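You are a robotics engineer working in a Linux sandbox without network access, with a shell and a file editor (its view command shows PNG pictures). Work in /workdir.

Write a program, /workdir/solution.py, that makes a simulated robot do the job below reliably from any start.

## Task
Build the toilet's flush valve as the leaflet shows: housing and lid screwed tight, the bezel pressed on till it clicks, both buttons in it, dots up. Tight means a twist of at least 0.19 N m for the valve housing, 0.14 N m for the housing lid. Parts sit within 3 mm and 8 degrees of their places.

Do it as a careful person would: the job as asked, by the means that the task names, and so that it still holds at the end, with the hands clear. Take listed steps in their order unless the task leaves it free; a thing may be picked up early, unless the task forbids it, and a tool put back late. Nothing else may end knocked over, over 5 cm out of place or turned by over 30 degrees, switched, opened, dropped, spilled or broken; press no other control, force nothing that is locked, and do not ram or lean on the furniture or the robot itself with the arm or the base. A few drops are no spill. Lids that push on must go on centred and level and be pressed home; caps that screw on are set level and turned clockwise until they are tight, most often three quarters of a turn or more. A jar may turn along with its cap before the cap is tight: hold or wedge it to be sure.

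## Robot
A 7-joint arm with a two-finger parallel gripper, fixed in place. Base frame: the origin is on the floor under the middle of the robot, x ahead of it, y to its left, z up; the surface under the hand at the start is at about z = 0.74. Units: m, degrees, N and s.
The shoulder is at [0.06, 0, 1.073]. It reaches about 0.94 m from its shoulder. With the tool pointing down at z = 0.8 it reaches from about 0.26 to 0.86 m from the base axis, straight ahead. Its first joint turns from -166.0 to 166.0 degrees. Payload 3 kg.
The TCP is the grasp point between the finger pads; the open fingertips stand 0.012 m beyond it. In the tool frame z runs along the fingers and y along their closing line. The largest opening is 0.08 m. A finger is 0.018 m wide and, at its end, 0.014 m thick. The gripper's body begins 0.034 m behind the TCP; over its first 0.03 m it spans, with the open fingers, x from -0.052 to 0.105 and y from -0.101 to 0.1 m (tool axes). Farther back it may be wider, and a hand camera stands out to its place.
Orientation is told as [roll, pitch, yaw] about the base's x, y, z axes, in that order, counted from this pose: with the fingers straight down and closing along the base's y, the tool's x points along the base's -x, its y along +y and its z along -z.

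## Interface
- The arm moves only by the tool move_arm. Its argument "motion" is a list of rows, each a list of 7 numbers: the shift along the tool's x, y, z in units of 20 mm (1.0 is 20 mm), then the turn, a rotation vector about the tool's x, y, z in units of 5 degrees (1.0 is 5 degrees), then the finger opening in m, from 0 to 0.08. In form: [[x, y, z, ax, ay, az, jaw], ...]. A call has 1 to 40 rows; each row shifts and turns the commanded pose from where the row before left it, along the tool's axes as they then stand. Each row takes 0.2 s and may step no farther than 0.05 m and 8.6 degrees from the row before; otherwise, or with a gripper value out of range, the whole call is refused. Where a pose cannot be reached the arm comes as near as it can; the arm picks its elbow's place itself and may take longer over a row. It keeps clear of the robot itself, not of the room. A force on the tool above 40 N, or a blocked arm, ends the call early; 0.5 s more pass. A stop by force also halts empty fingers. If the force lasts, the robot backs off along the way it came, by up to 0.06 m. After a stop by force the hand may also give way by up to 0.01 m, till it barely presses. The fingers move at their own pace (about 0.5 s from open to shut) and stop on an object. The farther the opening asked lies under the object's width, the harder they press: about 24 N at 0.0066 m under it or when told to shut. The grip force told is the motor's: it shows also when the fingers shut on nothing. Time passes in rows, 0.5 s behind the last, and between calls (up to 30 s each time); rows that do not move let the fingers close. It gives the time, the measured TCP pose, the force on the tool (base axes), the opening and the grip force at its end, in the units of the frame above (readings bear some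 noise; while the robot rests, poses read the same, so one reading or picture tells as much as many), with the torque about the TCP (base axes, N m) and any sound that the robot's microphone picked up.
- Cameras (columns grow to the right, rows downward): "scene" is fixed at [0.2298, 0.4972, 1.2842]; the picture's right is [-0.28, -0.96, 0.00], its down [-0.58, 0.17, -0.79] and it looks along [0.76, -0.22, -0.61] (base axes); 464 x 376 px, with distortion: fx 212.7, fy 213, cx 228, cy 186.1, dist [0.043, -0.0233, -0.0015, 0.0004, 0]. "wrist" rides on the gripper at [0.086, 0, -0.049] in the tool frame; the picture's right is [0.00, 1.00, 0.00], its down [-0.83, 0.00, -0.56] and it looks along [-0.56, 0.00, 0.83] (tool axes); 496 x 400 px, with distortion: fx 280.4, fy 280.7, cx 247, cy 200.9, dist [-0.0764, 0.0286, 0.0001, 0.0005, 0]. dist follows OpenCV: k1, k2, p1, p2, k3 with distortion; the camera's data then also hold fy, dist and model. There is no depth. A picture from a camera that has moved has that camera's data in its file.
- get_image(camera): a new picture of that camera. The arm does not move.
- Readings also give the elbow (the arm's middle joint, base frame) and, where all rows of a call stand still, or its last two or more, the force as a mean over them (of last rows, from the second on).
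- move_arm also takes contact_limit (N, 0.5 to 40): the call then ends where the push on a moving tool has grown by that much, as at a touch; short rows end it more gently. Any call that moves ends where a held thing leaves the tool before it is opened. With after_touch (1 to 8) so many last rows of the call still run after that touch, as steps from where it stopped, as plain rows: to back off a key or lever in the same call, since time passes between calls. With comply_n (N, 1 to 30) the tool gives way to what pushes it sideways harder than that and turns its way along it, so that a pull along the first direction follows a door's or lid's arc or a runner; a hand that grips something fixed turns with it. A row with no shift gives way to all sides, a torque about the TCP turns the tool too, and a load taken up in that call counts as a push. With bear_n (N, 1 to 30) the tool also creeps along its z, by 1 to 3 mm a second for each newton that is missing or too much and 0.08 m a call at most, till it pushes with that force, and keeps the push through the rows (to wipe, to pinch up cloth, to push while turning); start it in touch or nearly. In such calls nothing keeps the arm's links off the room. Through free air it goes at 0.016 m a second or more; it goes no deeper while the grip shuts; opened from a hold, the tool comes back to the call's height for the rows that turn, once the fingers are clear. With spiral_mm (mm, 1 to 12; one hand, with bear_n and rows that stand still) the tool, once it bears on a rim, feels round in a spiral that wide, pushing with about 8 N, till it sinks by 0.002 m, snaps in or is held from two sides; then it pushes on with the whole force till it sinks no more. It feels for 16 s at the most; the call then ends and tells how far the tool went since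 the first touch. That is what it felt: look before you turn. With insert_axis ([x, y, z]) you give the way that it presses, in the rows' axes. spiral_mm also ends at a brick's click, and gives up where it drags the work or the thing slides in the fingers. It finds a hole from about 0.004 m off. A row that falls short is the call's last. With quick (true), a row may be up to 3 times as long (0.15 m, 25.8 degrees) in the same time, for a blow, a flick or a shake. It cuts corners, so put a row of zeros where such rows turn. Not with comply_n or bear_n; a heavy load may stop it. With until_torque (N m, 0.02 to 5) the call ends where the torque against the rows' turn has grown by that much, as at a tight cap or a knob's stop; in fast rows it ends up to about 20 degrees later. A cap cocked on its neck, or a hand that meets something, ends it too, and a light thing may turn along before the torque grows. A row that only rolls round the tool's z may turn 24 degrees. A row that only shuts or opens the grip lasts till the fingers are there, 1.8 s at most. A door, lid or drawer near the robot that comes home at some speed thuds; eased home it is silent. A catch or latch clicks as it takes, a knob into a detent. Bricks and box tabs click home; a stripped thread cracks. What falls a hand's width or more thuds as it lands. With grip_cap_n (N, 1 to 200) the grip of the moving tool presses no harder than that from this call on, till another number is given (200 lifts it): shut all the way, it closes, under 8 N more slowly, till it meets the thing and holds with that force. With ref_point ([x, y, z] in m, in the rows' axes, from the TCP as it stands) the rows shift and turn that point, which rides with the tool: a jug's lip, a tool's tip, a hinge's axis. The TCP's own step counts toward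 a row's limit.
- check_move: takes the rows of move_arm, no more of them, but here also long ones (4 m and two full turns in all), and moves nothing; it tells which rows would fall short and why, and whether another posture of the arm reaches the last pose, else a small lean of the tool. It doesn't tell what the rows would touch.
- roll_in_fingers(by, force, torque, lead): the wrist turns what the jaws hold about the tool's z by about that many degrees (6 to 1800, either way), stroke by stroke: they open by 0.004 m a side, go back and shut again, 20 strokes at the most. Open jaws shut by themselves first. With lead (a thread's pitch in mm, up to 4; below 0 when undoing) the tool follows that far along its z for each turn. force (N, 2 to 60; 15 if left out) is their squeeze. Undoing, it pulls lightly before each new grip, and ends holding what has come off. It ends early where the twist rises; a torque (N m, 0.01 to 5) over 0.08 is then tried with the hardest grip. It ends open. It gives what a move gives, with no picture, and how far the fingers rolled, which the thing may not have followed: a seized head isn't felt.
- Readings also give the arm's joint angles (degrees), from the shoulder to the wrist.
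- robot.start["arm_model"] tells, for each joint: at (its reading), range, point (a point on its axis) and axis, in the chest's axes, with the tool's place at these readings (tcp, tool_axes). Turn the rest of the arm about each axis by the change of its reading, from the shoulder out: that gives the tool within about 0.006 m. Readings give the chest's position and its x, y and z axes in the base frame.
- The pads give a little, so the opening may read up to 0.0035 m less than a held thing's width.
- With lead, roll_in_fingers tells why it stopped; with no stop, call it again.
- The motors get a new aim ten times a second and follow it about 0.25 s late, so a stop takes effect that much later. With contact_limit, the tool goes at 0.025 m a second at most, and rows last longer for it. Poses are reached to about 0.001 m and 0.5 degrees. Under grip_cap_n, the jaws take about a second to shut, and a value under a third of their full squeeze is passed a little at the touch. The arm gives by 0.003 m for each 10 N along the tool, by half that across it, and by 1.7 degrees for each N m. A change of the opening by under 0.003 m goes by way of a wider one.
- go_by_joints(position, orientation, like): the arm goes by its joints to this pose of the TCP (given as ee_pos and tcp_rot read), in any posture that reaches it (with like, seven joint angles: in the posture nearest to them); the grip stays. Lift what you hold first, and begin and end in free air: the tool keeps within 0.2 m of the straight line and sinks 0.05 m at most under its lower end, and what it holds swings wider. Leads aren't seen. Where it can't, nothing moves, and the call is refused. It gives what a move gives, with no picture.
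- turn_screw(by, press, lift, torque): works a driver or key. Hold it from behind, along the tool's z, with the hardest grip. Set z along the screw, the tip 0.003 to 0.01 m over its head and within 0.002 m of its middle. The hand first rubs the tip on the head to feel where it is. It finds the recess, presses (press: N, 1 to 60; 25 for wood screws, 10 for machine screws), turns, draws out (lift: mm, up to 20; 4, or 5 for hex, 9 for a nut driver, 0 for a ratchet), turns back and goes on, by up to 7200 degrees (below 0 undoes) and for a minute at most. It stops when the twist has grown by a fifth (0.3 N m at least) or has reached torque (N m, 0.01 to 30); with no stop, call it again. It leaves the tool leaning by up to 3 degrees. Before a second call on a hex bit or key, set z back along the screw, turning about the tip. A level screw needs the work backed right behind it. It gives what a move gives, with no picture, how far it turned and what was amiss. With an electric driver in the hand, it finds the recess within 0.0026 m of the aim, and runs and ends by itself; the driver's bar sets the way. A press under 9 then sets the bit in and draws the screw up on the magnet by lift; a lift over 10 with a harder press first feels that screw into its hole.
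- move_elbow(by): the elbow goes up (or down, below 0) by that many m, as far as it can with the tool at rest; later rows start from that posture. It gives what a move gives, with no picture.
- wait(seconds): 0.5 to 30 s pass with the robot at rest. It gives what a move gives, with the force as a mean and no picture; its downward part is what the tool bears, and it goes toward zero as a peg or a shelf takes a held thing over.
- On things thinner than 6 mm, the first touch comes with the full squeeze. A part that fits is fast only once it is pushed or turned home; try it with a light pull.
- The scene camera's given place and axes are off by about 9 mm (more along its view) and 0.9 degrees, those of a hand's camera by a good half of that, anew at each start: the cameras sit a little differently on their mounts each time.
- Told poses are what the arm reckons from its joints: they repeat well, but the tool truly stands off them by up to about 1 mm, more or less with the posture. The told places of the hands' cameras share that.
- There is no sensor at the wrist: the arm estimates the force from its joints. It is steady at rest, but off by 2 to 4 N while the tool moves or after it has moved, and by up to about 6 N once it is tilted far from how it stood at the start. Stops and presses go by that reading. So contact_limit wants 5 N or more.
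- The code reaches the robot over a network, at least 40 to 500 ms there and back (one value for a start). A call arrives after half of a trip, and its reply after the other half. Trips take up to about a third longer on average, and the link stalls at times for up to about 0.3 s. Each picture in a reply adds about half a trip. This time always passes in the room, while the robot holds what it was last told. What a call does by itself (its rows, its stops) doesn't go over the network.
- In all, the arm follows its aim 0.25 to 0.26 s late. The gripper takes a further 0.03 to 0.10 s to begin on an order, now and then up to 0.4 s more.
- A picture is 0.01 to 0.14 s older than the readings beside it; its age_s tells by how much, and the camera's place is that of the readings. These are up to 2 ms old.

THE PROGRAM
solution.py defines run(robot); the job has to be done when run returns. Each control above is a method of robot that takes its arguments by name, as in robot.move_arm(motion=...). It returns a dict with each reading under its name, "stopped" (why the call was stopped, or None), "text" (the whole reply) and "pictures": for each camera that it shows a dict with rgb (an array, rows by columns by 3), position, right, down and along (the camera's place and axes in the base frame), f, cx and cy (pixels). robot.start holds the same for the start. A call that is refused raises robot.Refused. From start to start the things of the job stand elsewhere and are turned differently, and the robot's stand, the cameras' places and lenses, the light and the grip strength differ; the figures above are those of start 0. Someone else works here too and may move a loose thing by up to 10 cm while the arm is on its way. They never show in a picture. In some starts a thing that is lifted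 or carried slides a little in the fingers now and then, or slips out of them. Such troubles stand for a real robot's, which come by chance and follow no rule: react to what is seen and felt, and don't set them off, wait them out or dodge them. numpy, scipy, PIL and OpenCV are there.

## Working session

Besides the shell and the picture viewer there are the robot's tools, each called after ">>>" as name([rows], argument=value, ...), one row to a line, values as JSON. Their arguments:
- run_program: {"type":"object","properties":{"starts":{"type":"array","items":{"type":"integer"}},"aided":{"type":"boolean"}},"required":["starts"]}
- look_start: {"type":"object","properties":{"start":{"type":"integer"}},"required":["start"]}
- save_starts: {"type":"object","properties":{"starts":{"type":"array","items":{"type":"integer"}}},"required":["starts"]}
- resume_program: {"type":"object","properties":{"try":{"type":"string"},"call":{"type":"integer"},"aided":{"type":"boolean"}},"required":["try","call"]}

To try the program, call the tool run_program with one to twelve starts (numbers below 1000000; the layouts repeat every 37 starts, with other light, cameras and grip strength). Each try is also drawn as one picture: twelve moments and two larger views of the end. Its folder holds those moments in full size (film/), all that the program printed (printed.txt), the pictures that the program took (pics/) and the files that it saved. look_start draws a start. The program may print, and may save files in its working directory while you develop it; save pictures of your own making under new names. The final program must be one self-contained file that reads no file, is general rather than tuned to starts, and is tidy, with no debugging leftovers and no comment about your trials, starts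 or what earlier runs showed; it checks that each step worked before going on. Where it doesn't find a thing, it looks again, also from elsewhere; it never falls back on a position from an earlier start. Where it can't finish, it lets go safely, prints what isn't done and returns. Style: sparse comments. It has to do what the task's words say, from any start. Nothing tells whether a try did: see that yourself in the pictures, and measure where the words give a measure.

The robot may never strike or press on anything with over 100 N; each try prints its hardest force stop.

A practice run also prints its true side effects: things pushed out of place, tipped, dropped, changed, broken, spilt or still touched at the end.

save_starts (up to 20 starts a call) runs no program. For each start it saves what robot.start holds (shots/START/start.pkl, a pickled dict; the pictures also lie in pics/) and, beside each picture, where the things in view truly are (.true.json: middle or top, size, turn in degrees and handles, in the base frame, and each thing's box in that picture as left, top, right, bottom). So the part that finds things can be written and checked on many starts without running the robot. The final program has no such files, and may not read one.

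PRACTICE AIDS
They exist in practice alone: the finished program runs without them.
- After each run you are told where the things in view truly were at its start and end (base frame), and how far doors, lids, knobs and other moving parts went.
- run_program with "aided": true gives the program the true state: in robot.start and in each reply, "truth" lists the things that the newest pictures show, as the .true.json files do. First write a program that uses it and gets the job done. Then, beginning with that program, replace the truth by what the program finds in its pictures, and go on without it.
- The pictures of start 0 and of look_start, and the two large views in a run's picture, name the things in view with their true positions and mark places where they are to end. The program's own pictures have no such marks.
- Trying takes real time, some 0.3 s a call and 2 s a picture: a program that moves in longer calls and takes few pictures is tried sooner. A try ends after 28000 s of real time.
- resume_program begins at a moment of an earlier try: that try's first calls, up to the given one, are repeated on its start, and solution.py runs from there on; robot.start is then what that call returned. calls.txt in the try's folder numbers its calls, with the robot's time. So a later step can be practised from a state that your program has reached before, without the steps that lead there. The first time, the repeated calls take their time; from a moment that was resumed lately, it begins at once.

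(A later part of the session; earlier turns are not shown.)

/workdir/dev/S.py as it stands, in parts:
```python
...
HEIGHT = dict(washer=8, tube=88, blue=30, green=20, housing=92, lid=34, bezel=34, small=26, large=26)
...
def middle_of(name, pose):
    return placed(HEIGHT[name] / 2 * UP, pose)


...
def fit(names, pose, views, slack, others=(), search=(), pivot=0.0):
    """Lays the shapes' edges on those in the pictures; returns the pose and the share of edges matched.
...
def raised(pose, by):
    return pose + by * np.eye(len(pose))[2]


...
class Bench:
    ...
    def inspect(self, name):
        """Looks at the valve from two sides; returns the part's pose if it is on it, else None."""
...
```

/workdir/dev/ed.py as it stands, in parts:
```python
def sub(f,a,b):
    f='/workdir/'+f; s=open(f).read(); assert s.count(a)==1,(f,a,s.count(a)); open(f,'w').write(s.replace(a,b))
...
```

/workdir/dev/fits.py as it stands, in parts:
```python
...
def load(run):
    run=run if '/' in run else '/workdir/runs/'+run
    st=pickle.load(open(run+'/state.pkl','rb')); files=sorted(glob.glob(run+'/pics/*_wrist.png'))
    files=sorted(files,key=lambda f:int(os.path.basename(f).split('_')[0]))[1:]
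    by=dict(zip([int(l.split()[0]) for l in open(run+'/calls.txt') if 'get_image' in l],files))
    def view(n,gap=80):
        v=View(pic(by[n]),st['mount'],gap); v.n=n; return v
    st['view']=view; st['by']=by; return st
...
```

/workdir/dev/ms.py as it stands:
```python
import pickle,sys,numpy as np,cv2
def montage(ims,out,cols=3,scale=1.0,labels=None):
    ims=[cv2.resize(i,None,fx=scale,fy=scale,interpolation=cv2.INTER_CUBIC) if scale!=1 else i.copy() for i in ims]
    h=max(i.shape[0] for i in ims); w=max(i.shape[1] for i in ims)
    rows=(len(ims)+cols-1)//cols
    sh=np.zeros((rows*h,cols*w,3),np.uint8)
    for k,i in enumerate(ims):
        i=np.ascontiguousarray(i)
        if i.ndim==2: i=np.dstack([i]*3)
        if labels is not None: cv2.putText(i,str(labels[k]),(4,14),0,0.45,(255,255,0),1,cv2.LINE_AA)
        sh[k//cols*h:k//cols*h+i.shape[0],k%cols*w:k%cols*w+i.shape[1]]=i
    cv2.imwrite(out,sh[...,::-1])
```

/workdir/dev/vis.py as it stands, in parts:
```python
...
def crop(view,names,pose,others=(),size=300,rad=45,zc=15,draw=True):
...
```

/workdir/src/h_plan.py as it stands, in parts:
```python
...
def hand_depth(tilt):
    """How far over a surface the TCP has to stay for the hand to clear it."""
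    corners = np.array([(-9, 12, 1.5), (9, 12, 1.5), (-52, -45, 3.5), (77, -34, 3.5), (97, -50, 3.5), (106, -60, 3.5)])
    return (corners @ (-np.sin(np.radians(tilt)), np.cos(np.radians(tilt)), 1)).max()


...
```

```bash
cd /workdir; cat src/j_job.py src/k_run.py
```

```text
# How far over its foot each standing part is gripped, and how wide it is there.
GRIP_HEIGHT = dict(washer=13.5, tube=73, blue=29, green=19, housing=80, lid=13.5, bezel=31, small=29, large=29)
WIDTH = dict(washer=43, tube=21, blue=43, green=39, housing=56, lid=59, bezel=54, small=37, large=42.2)
HOVER = 65

# A square grasp has the pads flat on the part, so that it can be turned and fitted; any other only moves it.
# rest is how the part is to lie once put down: yaw from the tool's, tilt and spin.
Grasp = namedtuple("Grasp", "cost tool jaw square rest")


class Handler(Bench):
    """Picks parts up, carries them, and stands them on the table."""

    def __init__(self, robot):
        super().__init__(robot)
        self.grasp, self.fallen, self.failed = None, {}, []

    def fitting_yaws(self, name, hold):
        """The yaws at which the hand has room to fit a part that it holds so, the best first."""
        seat, points, rated = self.seat(name), self.obstacles(name, "base", *self.built), []
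        for yaw in yaws(seat, seat[5] - hold[5] if name in ORIENTED else None):
            tool = tool_for(hold, np.r_[seat[:2], self.floor + HEIGHTS[name][1]], yaw)
            room = clearance(tool, WIDTH[name] + 16, points, self.floor)
            if room > 5 and spare_reach(tool) > 0:
                rated.append((abs(yaw - self.arm.pose[3]) / 10 - min(room, 30), yaw))
        return [yaw for _, yaw in sorted(rated)]

    def standing_grasps(self, name, any_way):
        part = self.loose[name]
        waist = placed(np.r_[BUTTONS[name][1] if name in BUTTONS else 0, 0, GRIP_HEIGHT[name]], part)
        options = [(abs(yaw - azimuth(part) - 30) / 25, yaw) for yaw in yaws(part)]
        if name in BUTTONS:
            options = [(0, yaw) for half in (0, 180) for yaw in yaws(part, part[5] + half)]
        for (cost, yaw), tilt in product(options, (0, -15, -25, -32, 15, 25, 30, 35, 40, 45, 50) if any_way else (0,)):
            for short in (0, 5) if tilt > 25 and name != "washer" else (0,):
                tool = np.r_[waist - short * towards(azimuth(part)), yaw, tilt]
                tool[2] = max(tool[2], part[2] + hand_depth(tilt))
                yield Grasp(cost + abs(tilt) / 5 + short, tool, WIDTH[name] + 16, True, (0, 0, part[5] - yaw))

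    def righting_grasps(self, name):
        """Grasps that stand a lying part up, or lay down one that is on its head."""
        part = self.loose[name]
        height = TIPPED[name].get(abs(nearest_rest(name, part)), GRIP_HEIGHT[name])
        waist = placed(np.r_[BUTTONS[name][1] if name in BUTTONS else 0, 0, height], part)
        options = [yaw for half in (0, 180) for yaw in yaws(part, part[3] + half)]
        inverted = nearest_rest(name, part) == 180
        for yaw in yaws(part)[::4] if inverted and name not in BUTTONS else options:
            for tilt, aim in product((-32, -25, -15, 0, 15, 25, 35, 45, 52), (90, -90) if inverted else (0,)):
                tool = np.r_[waist[:2], max(waist[2], bottom_of(name, part) + hand_depth(tilt)), yaw, tilt]
                hold = hold_of(told_from(yaw, name, part), tool)
                cost = release_tilt(name, hold, aim)[0] + abs(tilt) / 20
                if cost < np.inf:
                    yield Grasp(cost, tool, WIDTH[name] + 16, True, (0, aim, hold[5]))

    def rough_grasps(self, name):
        part = self.loose[name]
        skin, shifts = placed(SKIN[name], part), (0, 30, -20) if HEIGHT[name] > 60 else (0,)
        for shift, askew in product(shifts, range(0, 360, 10)) if name in BUTTONS or is_tipped(part) else ():
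            waist, quarter = placed((HEIGHT[name] / 2 + shift) * UP, part), 90 * round(askew / 90)
            for yaw in yaws(part, part[3] + part[5] - askew):
                along, across, _ = np.abs((skin - waist) @ turn("z", yaw)).T
                jaw = 2 * across[along < 16].max() + 14
                for tilt, lift in product((0, -15, -25, 15, 30, 45) if jaw < OPEN + 4 else (), (0, 6, 12)):
                    tool = np.r_[waist[:2], max(waist[2], skin[:, 2].min() + hand_depth(tilt)) + lift, yaw, tilt]
                    cost = 12 + 40 * is_tipped(part) + abs(askew - quarter) / 2.5 + abs(shift / 10) + abs(tilt / 5) + lift
                    if tool[2] - 12 < waist[2] + 2:
                        yield Grasp(cost, tool, min(jaw, OPEN), False, (quarter, nearest_rest(name, part), 0))

    def beside(self, name, ignoring=None):
        """The obstacles to a grasp of the part; the fingers may come nearer to what it rests on."""
        points = self.obstacles(name, ignoring)
        points[points[:, 2] < bottom_of(name, self.loose[name]) + 2, 2] -= 5
        return points

    def can_fit(self, name, tool):
        hold = hold_of(told_from(tool[3], name, self.loose[name]), tool)
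        return all(self.fitting_yaws(name, np.r_[hold[:5], hold[5] + off]) for off in (-3, 3))

    def best_grasp(self, name, any_way, ignoring=None, rough=True):
        """With any_way, the handiest grasp of all; without, the handiest that is fit for taking the part to the valve."""
        part, points, best = self.loose[name], self.beside(name, ignoring), None
        grasps = list(self.rough_grasps(name)) if any_way and rough else []
        if not is_tipped(part):
            grasps += self.standing_grasps(name, any_way)
        elif any_way:
            grasps += self.righting_grasps(name)
        for grasp in sorted(grasps, key=lambda grasp: grasp.cost):
            tool, limit = grasp.tool, best.cost if best else np.inf
            reach = min(spare_reach(tool), spare_reach(raised(tool, HOVER)))
            cost = grasp.cost + max(0, 12 - reach) + 25 * sum(np.abs(tool - other).max() < 12 for other in self.failed)
            if reach < (0 if any_way else 6) or cost >= limit:
                continue
            room = min(clearance(raised(tool, by), grasp.jaw, points, self.floor) for by in (0, HOVER / 2, HOVER))
            cost += max(0, 20 - room)
            if cost < limit and (room > 3 if any_way else room > 5 and self.can_fit(name, tool)):
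                best = grasp._replace(cost=cost)
        return best

    def grasp_when_due(self, name):
        """The grasp for taking a part to the valve, once the parts before it are fitted."""
        built, self.built = self.built, {other: self.seat(other) for other in ORDER[:ORDER.index(name)]}
        grasp, self.built = self.best_grasp(name, False), built
        return grasp

    def see_again(self, name):
        """Takes a picture from over a part and notes where it and its neighbours are; tells if it shows."""
        view, before, standing = self.arm.look(), self.loose[name], self.standing()
        if name in self.notice(standing, [view], Grid(before, 130, 2.0)):
            return True
        slack = (3, 3, 0, 2 * is_tipped(before), 0, 0)
        self.loose[name], match = fit([name], before, [view], slack, self.around(), pivot=HEIGHT[name] / 2)
        return match > (0.27 if name in standing else 0.1)

    def pick(self, name, any_way=False):
        """Lifts a part; returns False if it has no grasp of the kind asked for."""
        arm = self.arm
        for _ in range(6):
            if name not in self.loose:
                self.search(name, self.base)
            grasp, before = self.best_grasp(name, any_way), self.loose[name]
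            if grasp is None:
                return False
            arm.grip(grasp.jaw)
            if not self.travel(raised(grasp.tool, HOVER)):
                self.failed.append(grasp.tool)
                continue
            if not self.see_again(name):
                self.failed.append(grasp.tool)
                self.search(name, before)
                continue
            now = self.loose[name]
            turned = wrap(now[3] + now[5] - before[3] - before[5]) * (name in BUTTONS or is_tipped(now))
            tool = grasp.tool + np.r_[middle_of(name, now) - middle_of(name, before), turned, 0]
            room = clearance(tool, arm.gap, self.beside(name), self.floor)
            if np.abs(tool - grasp.tool).max() > 10 or room < 2:
                continue
            arm.move(raised(tool, HOVER - 10))
            if arm.move(tool, contact_limit=12) and self.close_on(name, grasp):
                self.carry(raised(arm.pose, 20), speed=60)
                return True
            self.failed.append(grasp.tool)
            arm.grip(grasp.jaw)
            arm.move(raised(arm.pose, HOVER))
            if not self.on_valve(now) and not self.study(name, np.r_[middle_of(name, now)[:2], self.floor]):
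                self.search(name, now)
        raise Trouble(f"the {name} could not be gripped")

    def close_on(self, name, grasp):
        arm, square, spin = self.arm, grasp.square, 4 * (name in ORIENTED and not is_tipped(self.loose[name]))
        seen = told_from(arm.pose[3], name, self.loose[name])
        if square:
            part, scan = seen, (0, 1, 5)[:2 + (spin > 0)]
            seen, match = fit([name], part, [arm.look()], (4, 4, 0, 0, 0, spin), search=scan)
            if match > 0.15:
                arm.move(arm.pose + np.r_[seen[:3] - part[:3], 0, 0], contact_limit=12)
            elif not is_tipped(part):
                return False
        arm.grip(0)
        if not (WIDTH[name] - 6 < arm.gap < WIDTH[name] + 2 if square else arm.gap > 3):
            return False
        view = arm.look()
        seen = told_from(arm.pose[3], name, seen)
        if square:
            seen = max((fit([name], seen, [view], (2, 2, 0.5, 0, 0, spin), search=scan) for scan in ((), (0, 1))),
                       key=second_of)[0]
        self.load, self.grasp = (name, hold_of(seen, arm.pose)), grasp
        del self.loose[name]
        return True

    def check_hold(self):
        if "left the tool" in (self.arm.reply["stopped"] or ""):
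            self.arm.stay(3)
        if self.arm.gap < 3:
            name, self.load = self.load[0], None
            self.fallen[name] = self.arm.pose
            raise Trouble(f"the {name} slipped out")

    def carry(self, *poses, **options):
        self.arm.move(*poses, **options)
        self.check_hold()

    def bring(self, goal):
        arrived = self.travel(goal)
        self.check_hold()
        return arrived

    def look_at_hold(self):
        """Takes a picture and notes how the held part now sits in the fingers."""
        view = self.arm.look()
        self.check_hold()
        name, hold = self.load
        expected, spin = held_pose(hold, self.arm.pose), 6 * (name == "bezel")
        pivot = (self.arm.pose[:3] - expected[:3]) @ part_axes(expected)[:, 2]

        def slid(down, scan):
            return fit([name], raised(expected, -down), [view], (3, 1, 4, 0, 8, spin), (), scan, pivot)

        seen, match = fit([name], expected, [view], (0.3, 0.3, 0.1, 0, 0.1, spin), pivot=pivot)
        tries = [slid(0, ()), slid(2, (0, 2, 4))] + [slid(down, (0, 2, 4)) for down in (8, 14) if match < 0.2]
        moved, better = max(tries, key=second_of)
        self.grasp = self.grasp._replace(square=max(match, better) > 0.14)
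        seen = moved if self.grasp.square and better > 1.2 * match + 0.03 else np.r_[expected[:5], seen[5]]
        self.load = name, hold_of(seen, self.arm.pose)
        return view, seen

    def let_go(self, rise):
        self.arm.grip(self.arm.gap + 14)
        self.load = None
        self.arm.move(raised(self.arm.pose, rise), speed=100)

    def free_spots(self, start):
        """Bare places of the table within easy reach, the nearest to start and the base first."""
        grid = self.table
        free = (grid.ring_mean(self.bare, 0, 70) > 0.9) & grid.within(SHOULDER, 700) & ~grid.within(SHOULDER, 400)
        free &= ~grid.within(self.base, 160)
        spots, points = lifted(grid.xy[::14, ::14][free[::14, ::14]], self.floor), self.obstacles()
        reach = np.where(points[:, 2] > self.floor + 40, 125, 70)
        cost = [np.linalg.norm(spot - start[:3]) + np.linalg.norm(spot - self.base[:3]) / 2
                + 10 * max(0, (reach - np.linalg.norm(points[:, :2] - spot[:2], axis=1)).max()) for spot in spots]
        return spots[np.argsort(cost)]

    def resting_pose(self, spot, tool):
        yaw, tilt, spin = self.grasp.rest
        return resting(self.load[0], spot, tool[3] + yaw, tilt, spin)

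    def places_to_rest(self):
        """Spots and tool poses for putting the held part down; first those where it can well be taken again."""
        arm, (name, hold), points = self.arm, self.load, self.obstacles()
        cost, tilt = release_tilt(name, hold, self.grasp.rest[1])
        tilt = tilt if self.grasp.square and cost < np.inf else arm.pose[4]
        for choosy, spot in product((True, False), self.free_spots(arm.pose)[:120]):
            same = arm.pose[3] + azimuth(spot) - azimuth(arm.pose)
            for yaw in sorted(yaws(spot)[::4], key=lambda yaw: abs(yaw - same)):
                tool = tool_to_rest(name, hold, spot, yaw, tilt)
                if spare_reach(tool) > 10 and clearance(tool, OPEN, points, self.floor, self.load) > 15:
                    self.loose[name] = self.resting_pose(spot, tool)
                    tipped = is_tipped(self.loose[name])
                    again = self.best_grasp(name, True, rough=False) if tipped else self.grasp_when_due(name)
                    del self.loose[name]
                    if again and again.cost < 12 or not choosy:
                        yield spot, tool
                        break

    def set_down(self):
        """Puts the held part on a free spot, as upright as the grasp allows."""
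        name = self.load[0]
        for spot, tool in islice(self.places_to_rest(), 0, 30, 5):
            if self.bring(raised(tool, 20 if self.grasp.square else 35)):
                break
        else:
            raise Trouble(f"there is no room to put the {name} down")
        if self.grasp.square:
            self.look_at_hold()
            cost, tilt = release_tilt(name, self.load[1], self.grasp.rest[1])
            tilt = np.clip(tilt, tool[4] - 8, tool[4] + 8) if cost < np.inf else tool[4]
            tool = tool_to_rest(name, self.load[1], spot, tool[3], tilt)
        self.carry(raised(tool, 15 if self.grasp.square else 30), raised(tool, -1), contact_limit=7)
        pose = self.resting_pose(spot, tool)
        self.let_go(HOVER)
        if self.grasp.square and not is_tipped(pose):
            self.loose[name] = pose
        elif not self.study(name, spot):
            self.fallen[name] = spot

    def fetch(self, name):
        """Takes a part with the fingers straight down, first moving it or what is in its way."""
        for _ in range(8):
            if self.pick(name):
                return
            if not self.pick(name, any_way=True):
                blocking = [other for other in self.loose if other != name and self.best_grasp(name, True, other)]
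                if not any(self.pick(other, any_way=True) for other in blocking):
                    break
            self.tidy_up()
        raise Trouble(f"the {name} is out of reach")

    def tidy_up(self):
        """Puts down what the hand holds, and finds what has fallen."""
        if self.load:
            self.set_down()
        for name in list(self.fallen):
            self.arm.grip(OPEN)
            self.search(name, self.fallen.pop(name))


THREADED = ("housing", "lid")
PITCH, RUNNING_GRIP, TIGHTENING_GRIP, TIGHT = 4.0, 13, 22, 0.3


class Job(Handler):
    """Fits the parts, one after the other."""

    def clear_the_way(self, name):
        """Moves the later parts that the hand could not take straight to the valve when their turn comes."""
        for later in ORDER[ORDER.index(name) + 1:]:
            if later in self.loose and not self.grasp_when_due(later) and self.pick(later, any_way=True):
                self.tidy_up()

    def line_up(self, name):
        """Holds the part just over its place, by what the pictures show of both."""
        arm, seat = self.arm, self.seat(name)
        place = np.r_[seat[:2], self.floor + HEIGHTS[name][0] + 10]
        choices = self.fitting_yaws(name, self.load[1])
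        if not choices or not self.bring(raised(tool_for(self.load[1], place, choices[0]), 12)):
            raise Trouble(f"there is no room to fit the {name}")
        yaw, mark = choices[0], "bezel" if name in BUTTONS else "base"
        for _ in range(4):
            view, seen = self.look_at_hold()
            if not self.grasp.square or abs(self.load[1][4]) > 14:
                raise Trouble(f"the {name} sits askew in the fingers")
            known = dict(self.around())[mark]
            found, match = fit([mark], known, [view], (1, 1, 0, 0, 0, 0), self.around(mark)[1:] + [(name, seen)])
            if match > 0.2:
                place[:2] = seat[:2] + found[:2] - known[:2]
            if name in ORIENTED:
                yaw += wrap(seat[5] - self.load[1][5] - yaw)
            goal = tool_for(self.load[1], place, yaw)
            settled = np.linalg.norm(goal[:3] - arm.pose[:3]) < 0.6 and np.abs(goal[3:] - arm.pose[3:]).max() < 1
            self.carry(goal, speed=50)
            if settled:
                break

    def foot(self):
        return held_pose(self.load[1], self.arm.pose)[2] - self.floor

    def insert(self, name):
        """Lowers the held part onto the valve as far as the hand goes with it."""
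        arm, release = self.arm, HEIGHTS[name][1]
        rests = name not in ("washer", "blue", "green")
        for aside in (0, 0, 0.8, -0.8):
            self.line_up(name)
            top = arm.pose + np.r_[aside * towards(arm.pose[3]), 0, 0]
            arm.heard.clear()
            self.carry(top, raised(top, release - 3 * rests - self.foot()), speed=40, contact_limit=12)
            if name == "bezel" and not arm.heard:
                self.carry(raised(arm.pose, release - 7 - self.foot()), speed=20, contact_limit=25)
            if self.foot() < release + 2 and (name != "bezel" or arm.heard):
                return
            self.carry(top, speed=50)
        raise Trouble(f"the {name} does not go on")

    def screw(self, name, height):
        """Turns a part clockwise, stroke by stroke, till the pads slip on it under a measured grip."""
        arm, home = self.arm, self.floor + HEIGHTS[name][2] + GRIP_HEIGHT[name]

        def twist(by, **options):
            arm.move(np.r_[arm.pose[:2], max(arm.pose[2] - PITCH * by / 360, home), arm.pose[3] - by, 0], **options)
            return arm.twist()

        for _ in range(7):
            arm.grip(WIDTH[name] + 12)
            arm.look()
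            arm.move(*(np.r_[self.base[:2], height, yaw, 0] for yaw in (arm.pose[3], azimuth(self.base) + 185)))
            arm.grip(0, cap=RUNNING_GRIP)
            twist(210, until_torque=0.3)
            arm.grip(0, cap=TIGHTENING_GRIP)
            twists = [twist(6) for _ in range(4)]
            while 0.15 < np.mean(twists[-4:]) < TIGHT and len(twists) < 13:
                twists.append(twist(6))
            height = arm.pose[2]
            if np.mean(twists[-4:]) >= TIGHT:
                return True
        return False

    def is_seated(self, name, pose):
        off = pose - self.seat(name)
        return self.on_valve(pose) and np.abs(off[:3]).max() < 2.5 and (name not in ORIENTED or abs(wrap(off[5])) < 6)

    def put_on(self, name):
        """Takes a part to the valve and makes it fast there; tells whether that worked."""
        self.clear_the_way(name)
        pose = self.loose.get(name)
        there = pose is not None and self.on_valve(pose) and pose[2] < self.floor + HEIGHTS[name][1] + 2.5
        if there and name in THREADED:
            self.arm.grip(WIDTH[name] + 12)
            if not self.travel(np.r_[self.base[:2], self.over(name), azimuth(self.base) + 185, 0]):
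                raise Trouble(f"there is no room to turn the {name}")
        elif not there or name == "bezel" or not self.is_seated(name, pose):
            self.fetch(name)
            self.insert(name)
            pose, self.load = held_pose(self.load[1], self.arm.pose), None
        fast = name not in THREADED or self.screw(name, pose[2] + GRIP_HEIGHT[name])
        self.let_go(max(0, self.over(name) - self.arm.pose[2]))
        self.loose[name] = self.seat(name)
        pose = self.inspect(name)
        if pose is None:
            self.fallen[name] = self.base
        elif fast and self.is_seated(name, pose):
            self.built[name] = pose if name == "bezel" else self.seat(name)
            del self.loose[name]
        else:
            self.loose[name] = pose
        return name in self.built

    def add(self, name):
        """Fits a part, starting afresh when it falls or does not end up in its place."""
        for _ in range(8):
            try:
                self.tidy_up()
                if self.put_on(name):
                    return
                reason = f"the {name} does not sit fast in its place"
            except Lost:
                raise
            except Trouble as trouble:
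                reason = str(trouble)
        raise Trouble(reason)

    def withdraw(self):
        """Puts down what the hand still holds and takes the hand up out of the way."""
        if self.load:
            with suppress(Trouble):
                self.set_down()
        if self.load:
            self.arm.move(np.r_[self.arm.pose[:2], self.floor + 10, self.arm.pose[3:]], contact_limit=7)
            self.let_go(HOVER)
        if self.table is not None:
            self.travel(np.r_[polar(450, azimuth(self.base))[:2], self.floor + 330, azimuth(self.base), 0])


def run(robot):
    job = Job(robot)
    try:
        job.survey()
        for name in ORDER:
            job.add(name)
        print("The valve is built.")
    except (Trouble, robot.Refused) as trouble:
        print(f"Stopped: {trouble}. Not fitted: {', '.join(name for name in ORDER if name not in job.built)}.")
    job.withdraw()
```

```bash
cd /workdir; cat src/c_calib.py; cd dev; cat x_log.py x_drop.py build.py k4.py fits.py lg.sh ed.py; ls; ls /workdir /workdir/tries 2>/dev/null | tail -30
```

```text
def wood_mask(view):
    chroma = view.tones[..., 1:]
    usual = np.median(chroma[:280][view.clear[:280] > 0], axis=0)
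    return np.float32((np.abs(blur(chroma, 1.0) - usual) < (0.2, 0.07)).all(2)) * view.clear


def flattened_grain(view, grid, z):
    uv = grid.pixels(view, z)
    light = sample(np.log(view.rgb.mean(2) + 6), uv)
    wood = cv2.morphologyEx(np.uint8(sample(wood_mask(view), uv) > 0.9), cv2.MORPH_CLOSE, np.ones((3, 3)))
    wood = np.float32(cv2.erode(wood, np.ones((5, 5))))
    grain = (blur(light, 1.0) - blur(light * wood, 5) / (blur(wood, 5) + 1e-3)) * wood
    grain /= np.sqrt(blur(grain * grain, 12)) + 0.005
    near = grid.within(view.told_at, 1.5 * (view.told_at[2] - z))
    return np.uint8(np.clip(128 + 40 * grain, 0, 255)), np.uint8(cv2.erode(wood, np.ones((31, 31))) * near)


def grain_matches(flats):
    matches = []
    for i, (first, first_ok) in enumerate(flats):
        for j, (second, second_ok) in enumerate(flats[:i]):
            spots = cv2.goodFeaturesToTrack(first, 80, 0.02, 15, mask=first_ok & second_ok, blockSize=15)
            if spots is None:
                continue
            moved, found, _ = cv2.calcOpticalFlowPyrLK(first, second, spots, None, winSize=(31, 31), maxLevel=2)
            for a, b in zip(spots[found > 0].tolist(), moved[found > 0].tolist()):
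                if min(b) > 0 and max(b) < len(second) - 1:
                    patches = cv2.getRectSubPix(first, (31, 31), a), cv2.getRectSubPix(second, (31, 31), b)
                    if cv2.matchTemplate(*patches, cv2.TM_CCOEFF_NORMED)[0, 0] > 0.62:
                        matches.append((i, j, *a, *b))
    return np.array(matches).reshape(-1, 6)


def calibrate(views, middle):
    """Corrects the views' shared mount so that they agree on the table's grain.

    Returns the table's height, or None if the pictures do not settle it.
    """
    mount, table, grid = views[0].mount, TABLE, Grid(middle, 300, 1.0)

    def poses(trial):
        return [np.array(part) for part in zip(*(view.pose(trial) for view in views))]

    for _ in range(3):
        matches = grain_matches([flattened_grain(view, grid, table) for view in views])
        if len(matches) < 60:
            return None
        which = matches[:, :2].astype(int)
        spots = np.dstack([matches[:, 2:].reshape(-1, 2, 2) + grid.xy[0, 0], np.full(which.shape, table)])
        eyes, axes = poses(mount)
        rays = np.einsum("nkji,nkj->nki", axes[which], spots - eyes[which])

        def misfit(x):
            eyes, axes = poses(x)
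            way, eye = np.einsum("nkij,nkj->nki", axes[which], rays), eyes[which]
            hit = eye[..., :2] + way[..., :2] * (TABLE + x[6] - eye[..., 2:]) / way[..., 2:]
            return np.r_[2 * (hit[:, 0] - hit[:, 1]).ravel(), x / (5, 5, 5, 0.6, 0.6, 0.6, 2)]

        solved = least_squares(misfit, np.r_[mount, table - TABLE], loss="cauchy")
        mount[:], table = solved.x[:6], TABLE + solved.x[6]
    return table if np.median(np.abs(solved.fun)) < 1.5 else None


import time as _time, pickle as _pickle, traceback as _tb, sys as _sys
np.set_printoptions(suppress=True, linewidth=200, precision=2)
_LOG=open('log.txt','w'); _N=[0]; _FITS=[]; _TRUTH={}; _JOINTS=[]
def _log(*a): print(*a,file=_LOG,flush=True)
class _Robot:
    def __init__(s,r): s._r=r; s.start=r.start
    def __getattr__(s,n):
        f=getattr(s._r,n)
        if n=='Refused': return f
        def g(**k):
            r=f(**k); _N[0]+=1
            if n=='get_image':
                for t in r.get('truth',()): _TRUTH[t['name']]=t
                return r
            _JOINTS.append((_N[0],r['ee_pos'],r['tcp_rot'],r['joint angles']))
            o={a:b for a,b in k.items() if a!='motion'}
            still=n=='move_arm' and not np.any(np.array(k['motion'])[:,:6])
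            ex=[l for l in r['text'].split('\n') if l.split(':')[0] not in('t','ee_pos','tcp_rot','wrist_force','torque','finger_gap','grasp_force','joint angles','elbow','chest position','chest axes','mean force','stops so far',"joints allow a turn about the tool's z of") and l.strip()]
            if not(still and not o and not ex):
                _log(f'  #{_N[0]} t={r.get("t",0):.0f}',n if n!='move_arm' else ('stay' if still else f'mv{len(k["motion"])}'),o or '',(1000*np.array(r['ee_pos'])).round(1),np.round(r['tcp_rot']),'F',np.round(r['wrist_force']),'Tz',r['torque'][2],'gap',round(1000*r['finger_gap'],1),r['grasp_force'],' | '.join(ex)[:300])
            return r
        return g
_fit=fit
def fit(names,pose,views,slack,others=(),search=(),pivot=0.0):
    p,q=_fit(names,pose,views,slack,others,search,pivot); f=_sys._getframe(1)
    while f.f_code.co_name[0]=='<': f=f.f_back
    c=f.f_code.co_name
    if c not in('fit_standing','survey','rated'):
        _log(f'    fit@{c} #{_N[0]}',names,'d',p-pose,f'q={q:.2f}')
        _FITS.append((c,names,np.array(pose),p,q,[(v.n,v.gap) for v in views],slack,list(others),search,pivot))
    return p,q
_look=Arm.look
def _lk(s):
    v=_look(s); v.n=_N[0]; return v
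Arm.look=_lk
def _wrap(cls,n):
    f=getattr(cls,n)
    def g(s,*a,**k):
        if n not in('make_out','best_grasp','leads','notice'): _log('>',n,*[x for x in a if isinstance(x,(str,bool))],k or '')
        try: r=f(s,*a,**k)
        except Trouble as e:
            if not hasattr(e,'seen'): e.seen=1; _log('!! trouble',e); print(f'#{_N[0]}',e)
            raise
        if n=='notice': _log('    noticed',*[f'{a}{b[[0,1,5]].round(1)}' for a,b in r.items()])
        if n=='survey': _log('    base',s.base,'leaflet',s.leaflet,'mount',s.arm.mount,'cpu',_time.process_time())
        if n=='study':
            t=[t for b,t in _TRUTH.items() if a[0] in b.split() and (a[0]!='housing' or 'lid' not in b)]; p=s.loose.get(a[0])
            _log('    studied',a[0],r,'' if p is None else (middle_of(a[0],p).round(1),p[3:].round()),'truth',[(t['centre'],t['yaw'],t.get('tilt')) for t in t])
        if n=='make_out' and r[0]:
            _log(f'    made out q={r[0]:.2f}',middle_of(a[0],r[1]).round(),r[1][3:].round()); _FITS.append(('made',[a[0]],a[1],r[1],r[0],[(v.n,v.gap) for v in a[2]],None,s.around()+list(s.loose.items()),(),0))
        if n=='best_grasp' and r and 'rough' not in k: _log('    grasp',round(r.cost),r.tool.round(),r.square,np.round(r.rest))
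        if n=='leads': _log('    leads',*[p[:2].round() for p in r])
        return r
    setattr(cls,n,g)
for _n in 'survey notice search pick set_down insert inspect screw add study make_out best_grasp leads put_on tidy_up withdraw'.split():
    if hasattr(Job,_n): _wrap(Job,_n)
_init=Job.__init__; _JOB=[]
def _i(s,r): _init(s,r); _JOB.append(s)
Job.__init__=_i
_run=run
def run(robot):
    try: _run(_Robot(robot))
    except Exception: _log(_tb.format_exc()); print(_tb.format_exc().splitlines()[-1])
    j=_JOB[0]; _log('end cpu',_time.process_time())
    _pickle.dump(dict(fits=_FITS,mount=j.arm.mount,floor=j.floor,wood=j.wood,base=j.base,leaflet=j.leaflet,loose=j.loose,built=j.built,joints=_JOINTS),open('state.pkl','wb'))


import sys as _sys2
_DROPPED=set(); _RNG=[]
_bring=Job.bring
def _br(s,goal):
    name=s.load[0]
    if not _RNG: _RNG.append(np.random.default_rng(int(s.robot.start['pictures']['wrist']['rgb'].astype(np.int64).sum())))
    rng=_RNG[0]
    if _sys2._getframe(1).f_code.co_name=='line_up' and name not in _DROPPED:
        _DROPPED.add(name)
        route=s.way_to(goal) if rng.random()<0.45 else None
        if route:
            rows=s.arm.rows([np.array(p) for p in route],150)[:36]
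            k=int(rng.integers(1,len(rows)+1)); rows=[list(r) for r in rows[:k+1]]
            rows+=[[0.0]*7 for _ in range(k+3-len(rows))]
            for r in rows[k:]: r[6]=min(0.08,(s.arm.gap+12)/1000)
            s.arm.note(s.robot.move_arm(motion=rows)); s.arm.sync()
            _log('** dropped',name,k,s.arm.pose,'from valve',np.linalg.norm(s.arm.pose[:2]-s.base[:2]).round(),'foot',round(s.foot()))
            s.arm.move(raised(s.arm.pose,45)); s.arm.stay(4)
            s.check_hold()
    return _bring(s,goal)
Job.bring=_br
import glob,sys
def text(extra=()):
    return ''.join(open(f).read() for f in sorted(glob.glob('/workdir/src/[a-z]_*.py')))+''.join(open('/workdir/dev/'+e).read() for e in extra)
open('/workdir/dev/S.py','w').write(text())
if __name__=='__main__': open('/workdir/solution.py','w').write(text(sys.argv[1:]))
from fits import *
st=load(sys.argv[1]); name=sys.argv[2]
j=Job.__new__(Job)
class A: pass
j.arm=A(); j.arm.pose=np.array([600,0,1000,0,0.]); j.arm.gap=59.2
j.floor=st['floor'];j.base=st['base'];j.leaflet=st['leaflet'];j.loose=st['loose'];j.built=st['built'];j.load=None;j.failed=[]
G=list(j.rough_grasps(name))+list(j.righting_grasps(name) if is_tipped(j.loose[name]) else j.standing_grasps(name,True))
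pts=j.beside(name); R=[]
for g in G:
    r=min(spare_reach(g.tool),spare_reach(raised(g.tool,HOVER)))
    if r>=0: R.append((min(clearance(raised(g.tool,b),g.jaw,pts,j.floor) for b in (0,32,65)),r,g))
R.sort(key=lambda x:-x[0]); print(len(G),len(R))
for c,r,g in R[:8]: print(round(c,1),round(r),g.tool.round(),round(g.jaw),g.square,[round(clearance(g.tool,g.jaw,p,j.floor)) for p in j.clouds(name)])
from vis import *; from data import *
import pickle,sys,os
np.set_printoptions(suppress=True,linewidth=200,precision=2)
def load(run):
    run=run if '/' in run else '/workdir/runs/'+run
    st=pickle.load(open(run+'/state.pkl','rb')); files=sorted(glob.glob(run+'/pics/*_wrist.png'))
    files=sorted(files,key=lambda f:int(os.path.basename(f).split('_')[0]))[1:]
    by=dict(zip([int(l.split()[0]) for l in open(run+'/calls.txt') if 'get_image' in l],files))
    def view(n,gap=80):
        v=View(pic(by[n]),st['mount'],gap); v.n=n; return v
    st['view']=view; st['by']=by; return st
def show(run,sel,out='../view/a.png',cols=6,size=300,rad=45):
    st=load(run); ims=[]; lab=[]
    for c,names,p0,p,q,vs,slack,others,search,*_ in st['fits']:
        if sel(c,names[0],vs[0][0] if vs else 0):
            for n,g in vs: ims.append(crop(st['view'](n,g),names,p,others,size,rad,HEIGHT.get(names[0],30)/2)); lab.append(f'{n} {c[:7]} {names[0]} {q:.2f}')
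    return ims,lab
#!/bin/bash
# lg.sh run from-pattern nlines
awk "/$2/,0" /workdir/runs/$1/log.txt | sed 's/the commanded pose.*//; s/ Tz [-0-9.]*//; s/-0\. /0 /g; s/\. / /g; s/  */ /g; s/the force on the tool changed by as much as was asked/CONTACT/; s/contact_limit/cl/; s/grip_cap_n/cap/' | cut -c1-${4:-150} | head -$3
def sub(f,a,b):
    f='/workdir/'+f; s=open(f).read(); assert s.count(a)==1,(f,a,s.count(a)); open(f,'w').write(s.replace(a,b))
def between(f,a,b,new):
    f='/workdir/'+f; s=open(f).read(); i=s.index(a); j=s.index(b,i) if b else len(s); open(f,'w').write(s[:i]+new+s[j:])
S.py
build.py
cal0.py
data.py
dr.py
e1.py
ed.py
exp_rest.py
f1.py
f2.py
f3.py
f4.py
f5.py
f6.py
f7.py
fits.py
fk.py
g1.py
g2.py
g3.py
g4.py
g5.py
g6.py
g7.py
g8.py
g9.py
h1.py
j1.py
k1.py
k2.py
k3.py
k4.py
kin.py
lay.py
layouts.pkl
lg.sh
lib0.py
mount0.npy
ms.py
q1.py
q2.py
sheet.py
sim.py
surv.py
t1.py
t2.py
t3.py
t4.py
t5.py
t6.py
t7.py
tq.py
tune.py
tune2.py
vis.py
x_drop.py
x_env.py
x_hand.py
x_log.py
x_post.py
x_survey.py
x_tip.py
/workdir:
dev
pics
runs
shots
solution.py
src
src_v1
start0
view
```

```bash
cd /workdir/dev; python3 - <<'E'
from ed import *
sub('src/h_plan.py',"""    corners = np.array([(-9, 12, 1.5), (9, 12, 1.5), (-52""","""    corners = np.array([(-9, 12, 2.5), (9, 12, 2.5), (-52""")
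sub('src/j_job.py',"washer=13.5, tube=73, blue=29, green=19, housing=80, lid=13.5,","washer=14.5, tube=73, blue=29, green=19, housing=80, lid=14.5,")
E
python3 build.py x_log.py; ls /workdir/runs | tail -13; python3 k4.py 027_start37 housing; python3 k4.py 027_start48 small; cat q2.py; cat data.py vis.py | head -70
```

```text
026_start6
027_start37
027_start40
027_start42
027_start43
027_start45
027_start47
027_start48
027_start49
027_start50
027_start51
027_start52
027_start53
439 337
0.0 23 [828. 102. 768.  90.   0.] 70 False [0, 57, 65, 105, 84, 105, 64, 64, 60, 62]
0.0 24 [828. 102. 774.  90.   0.] 70 False [0, 61, 69, 111, 87, 111, 67, 66, 60, 62]
0.0 25 [828. 102. 780.  90.   0.] 70 False [0, 65, 73, 117, 90, 117, 70, 69, 60, 62]
0.0 26 [828. 102. 768.  90. -15.] 70 False [0, 63, 74, 100, 71, 100, 70, 69, 64, 66]
0.0 27 [828. 102. 774.  90. -15.] 70 False [0, 66, 74, 106, 72, 106, 72, 71, 64, 66]
0.0 28 [828. 102. 780.  90. -15.] 70 False [0, 70, 75, 112, 74, 112, 75, 74, 64, 66]
0.0 24 [828. 102. 768.  90. -25.] 70 False [0, 66, 72, 92, 62, 92, 73, 73, 67, 69]
0.0 25 [828. 102. 774.  90. -25.] 70 False [0, 70, 73, 98, 64, 98, 76, 75, 67, 69]
372 309
0.0 132 [711. 255. 768. -26. -25.] 60 False [92, 0, 92, 0, 0, 0, 0, 0, 0, 5]
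0.0 133 [711. 255. 774. -26. -25.] 60 False [98, 0, 97, 0, 0, 0, 0, 0, 0, 4]
0.0 123 [711. 255. 768. -36. -25.] 61 False [92, 0, 92, 0, 0, 0, 4, 0, 0, 10]
0.0 124 [711. 255. 774. -36. -25.] 61 False [98, 0, 95, 0, 0, 0, 1, 0, 0, 10]
0.0 112 [711. 255. 768. -46. -25.] 60 False [92, 0, 92, 1, 5, 6, 10, 0, 1, 14]
0.0 114 [711. 255. 774. -46. -25.] 60 False [98, 0, 98, 0, 3, 4, 9, 0, 0, 10]
0.0 103 [711. 255. 773. -56. -15.] 58 False [105, 0, 105, 7, 10, 8, 3, 0, 0, 0]
0.0 101 [711. 255. 768. -56. -25.] 58 False [92, 0, 92, 8, 12, 13, 6, 0, 0, 13]
from fits import *
def soft(g,pc,a=0.6,b=2.0):
    def top(s):
        return np.percentile(np.hypot(*np.gradient(blur(g,s))),pc)
    return top(a)/top(b)
for run in '027_start53 022_start32 027_start45 024_start12 027_start40 027_start43'.split():
    st=load(run); by=list(st['by'])[::3]; G=[st['view'](n).rgb.mean(2) for n in by]
    print(run,*[np.percentile([soft(g,pc) for g in G],[2,25,50,75,98]) for pc in (99.5,99.9)])
import json,glob,numpy as np,cv2,os
KEY={'seal washer':'washer','overflow tube':'tube','blue float':'blue','green float':'green','large flush button':'large','small flush button':'small','valve housing':'housing','housing lid':'lid','button bezel':'bezel'}
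def truth(s):
    T={}
    for c in ('scene','wrist'):
        for t in json.load(open(f'/workdir/shots/{s%37}/pics/000_{c}.true.json'))['things']:
            T[KEY.get(t['name'],t['name'])]=np.r_[1000*np.array(t['centre'][:2]),t['yaw']]
    return T
def pic(f):
    d=json.load(open(f[:-4]+'.json')); d['rgb']=cv2.imread(f)[...,::-1].copy(); return d
def pics(run): return [pic(f) for f in sorted(glob.glob(f'{run}/pics/*_wrist.png'))]
import build
from S import *
from ms import montage
def crop(view,names,pose,others=(),size=300,rad=45,zc=15,draw=True):
    c=pose[:3]+part_axes(pose)@[0,0,zc]; uv=view.project(c); d=np.linalg.norm(c-view.pose()[0]); h=rad*view.focal[0]/d; k=size/2/h
    M=np.array([[k,0,size/2-k*uv[0]],[0,k,size/2-k*uv[1]]])
    im=np.uint8(np.clip(cv2.warpAffine(view.rgb,M,(size,size),flags=cv2.INTER_CUBIC),0,255))
    if draw:
        p,t=visible_edges(view,names,pose,others)
        for q in view.project(pose[:3]+p@part_axes(pose).T):
            q=M@np.r_[q,1]; cv2.circle(im,(int(q[0]*16),int(q[1]*16)),14,(255,0,255),-1,cv2.LINE_AA,4)
    return im
```

```bash
cd /workdir/dev; grep -n "look_at_hold.*tube" /workdir/runs/027_start51/log.txt | head -20 | cut -c1-150; python3 - <<'E'
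from fits import *
for r in ('027_start37','027_start48'):
    st=load(r); print(st['base'],st['leaflet'],st['floor']); 
    for k,v in st['loose'].items(): print(k,v,middle_of(k,v))
    print(list(st['built']))
E
```

```text
109:    fit@look_at_hold #107 ['tube'] d [ 0.07 -0.08  0.    0.   -0.    0.  ] q=0.35
114:    fit@look_at_hold #110 ['tube'] d [ 0.03 -0.09 -0.    0.    0.    0.  ] q=0.34
122:    fit@look_at_hold #116 ['tube'] d [ 0.   -0.01 -0.    0.    0.    0.  ] q=0.35
127:    fit@look_at_hold #119 ['tube'] d [-0.   -0.08 -0.   -0.    0.    0.  ] q=0.34
132:    fit@look_at_hold #122 ['tube'] d [ 0.02 -0.09 -0.   -0.    0.    0.  ] q=0.33
140:    fit@look_at_hold #128 ['tube'] d [-0.02  0.01 -0.    0.    0.    0.  ] q=0.35
145:    fit@look_at_hold #131 ['tube'] d [-0.01  0.02 -0.    0.    0.    0.  ] q=0.34
153:    fit@look_at_hold #137 ['tube'] d [-0.08  0.11  0.    0.    0.   -0.  ] q=0.33
158:    fit@look_at_hold #140 ['tube'] d [-0.01 -0.06 -0.   -0.    0.   -0.  ] q=0.34
[649.95 150.39 740.5   -0.    -0.    -0.09] [864.   188.    -5.24] 740.5016716683735
lid [783.19 217.14 740.5    0.    -0.     0.  ] [783.19 217.14 757.5 ]
small [639.02 376.35 740.5   -0.    -0.   227.68] [639.02 376.35 753.5 ]
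large [776.89 -93.25 740.5    0.    -0.   344.64] [776.89 -93.25 753.5 ]
bezel [480.23 393.3  740.5   -0.     0.   335.02] [480.23 393.3  757.5 ]
housing [827.86  55.71 768.35  90.25  90.     0.  ] [827.66 101.71 768.35]
['washer', 'tube', 'blue', 'green']
[700.23 199.83 740.4   -0.     0.    -0.05] [916.   220.     3.68] 740.3986112151413
large [555.27 106.95 740.4   -0.    -0.   203.6 ] [555.27 106.95 753.4 ]
small [ 723.62  255.59  766.01    3.71 -107.7     0.  ] [711.27 254.79 762.06]
['washer', 'tube', 'blue', 'green', 'housing', 'lid', 'bezel']
```

```bash
cd /workdir/dev; cat > s1.py <<'E'
from fits import *
def test(run,name,maxn=4):
    st=load(run); k=0
    for c,names,p0,p,q,vs,slack,others,search,pivot in st['fits']:
        if c=='look_at_hold' and names==[name] and k<maxn:
            k+=1; v=st['view'](*vs[0]); out=[]
            for down in (2,8,14,20,26):
                pp,qq=fit([name],raised(p0,-down),[v],(3,1,4,0,8,0),(),(0,2,4),pivot)
                out.append(f'{pp[2]-p0[2]:5.1f}/{pp[4]-p0[4]:4.1f}:{qq:.2f}')
            print(run,name,vs[0][0],f'{q:.2f}',*out)
test('027_start51','tube')
for r in '027_start53 027_start45 027_start40 027_start43 027_start42 027_start47'.split():
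    test(r,'tube',1); test(r,'housing',1)
E
python3 s1.py
```

```text
027_start51 tube 107 0.35  -2.4/-0.1:0.37  -7.4/ 0.8:0.35  -9.8/-0.6:0.29 -24.7/ 0.4:0.64 -24.8/ 0.4:0.64
027_start51 tube 110 0.34  -1.2/ 0.7:0.37  -2.4/-0.4:0.37 -15.0/ 1.1:0.32 -24.8/ 0.4:0.64 -24.8/ 0.5:0.64
027_start51 tube 116 0.35  -2.3/-0.0:0.37  -3.4/-0.7:0.36  -9.2/-0.7:0.32 -24.7/ 0.5:0.64 -24.7/ 0.5:0.64
027_start51 tube 119 0.34  -1.9/ 0.7:0.37  -3.0/-0.5:0.36 -17.0/ 0.0:0.36 -24.6/ 0.6:0.63 -24.7/ 0.6:0.63
027_start53 tube 134 0.39   0.4/-0.1:0.41  -1.8/-3.1:0.34 -11.9/-5.9:0.17 -19.2/-6.5:0.15 -24.7/-2.9:0.17
027_start53 housing 355 0.27   0.4/ 0.1:0.27  -6.9/ 2.6:0.17 -11.0/-0.2:0.20 -18.4/ 2.4:0.10 -21.5/ 4.0:0.09
027_start45 tube 122 0.61  -0.0/-0.0:0.61  -3.9/-4.2:0.36  -9.1/-6.4:0.26 -17.7/ 0.2:0.26 -29.9/ 0.7:0.25
027_start45 housing 212 0.05  -4.1/ 4.9:0.10  -5.0/ 3.7:0.12 -16.6/ 3.6:0.16 -22.4/ 6.5:0.15 -26.5/-6.6:0.10
027_start40 tube 88 0.57  -0.1/-0.1:0.59  -4.6/-5.2:0.36 -10.1/-7.2:0.23 -22.3/-1.4:0.26 -28.5/-1.6:0.27
027_start40 housing 181 0.34  -0.2/-0.4:0.36 -11.6/-0.3:0.26 -11.6/-0.3:0.26 -15.4/ 0.7:0.14 -23.9/-0.4:0.13
027_start43 tube 108 0.52   0.4/-0.4:0.53  -4.1/-5.3:0.32  -9.8/-7.5:0.23 -16.3/-0.8:0.25 -25.9/-1.2:0.25
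027_start43 housing 60 0.31   1.0/ 0.8:0.36 -11.7/-0.7:0.25 -11.7/-0.6:0.25 -21.6/ 1.1:0.12 -26.2/-0.1:0.12
027_start42 tube 114 0.59   0.0/-0.0:0.59  -3.6/-4.6:0.31 -10.1/-7.5:0.20 -22.0/ 0.3:0.19 -29.2/ 3.2:0.18
027_start42 housing 204 0.29  -0.1/-0.4:0.30 -11.4/-0.2:0.24 -11.4/-0.2:0.24 -15.5/-0.1:0.12 -25.6/-0.7:0.09
027_start47 tube 88 0.31   0.2/-0.3:0.34  -6.1/-5.9:0.35 -12.6/-7.3:0.24 -17.4/-6.6:0.23 -27.0/-6.2:0.21
027_start47 housing 178 0.12  -5.6/-0.0:0.32  -5.6/-0.0:0.32 -17.1/-0.0:0.21 -17.1/-0.0:0.21 -20.8/-0.6:0.10
```

```bash
cd /workdir/dev; python3 - <<'E'
from fits import *
ims=[];lab=[]
for r,n in (('027_start37','housing'),('027_start48','small')):
    st=load(r)
    made=[f for f in st['fits'] if f[0]=='made' and f[1]==[n]][-1]
    for k,g in made[5][:4]:
        ims.append(crop(st['view'](k,g),[n],st['loose'][n],(),300,110 if n=='housing' else 70,HEIGHT[n]/2)); lab.append(f'{r} {k}')
import ms,inspect; print(inspect.signature(ms.montage))
montage(ims,'../view/a.png',4,lab) if 0 else None
rows=[np.hstack(ims[:4]),np.hstack((ims[4:]+[ims[0]*0]*4)[:4])]
cv2.imwrite('../view/a.png',np.vstack(rows)[...,::-1])
E
```

```text
(ims, out, cols=3, scale=1.0, labels=None)
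```

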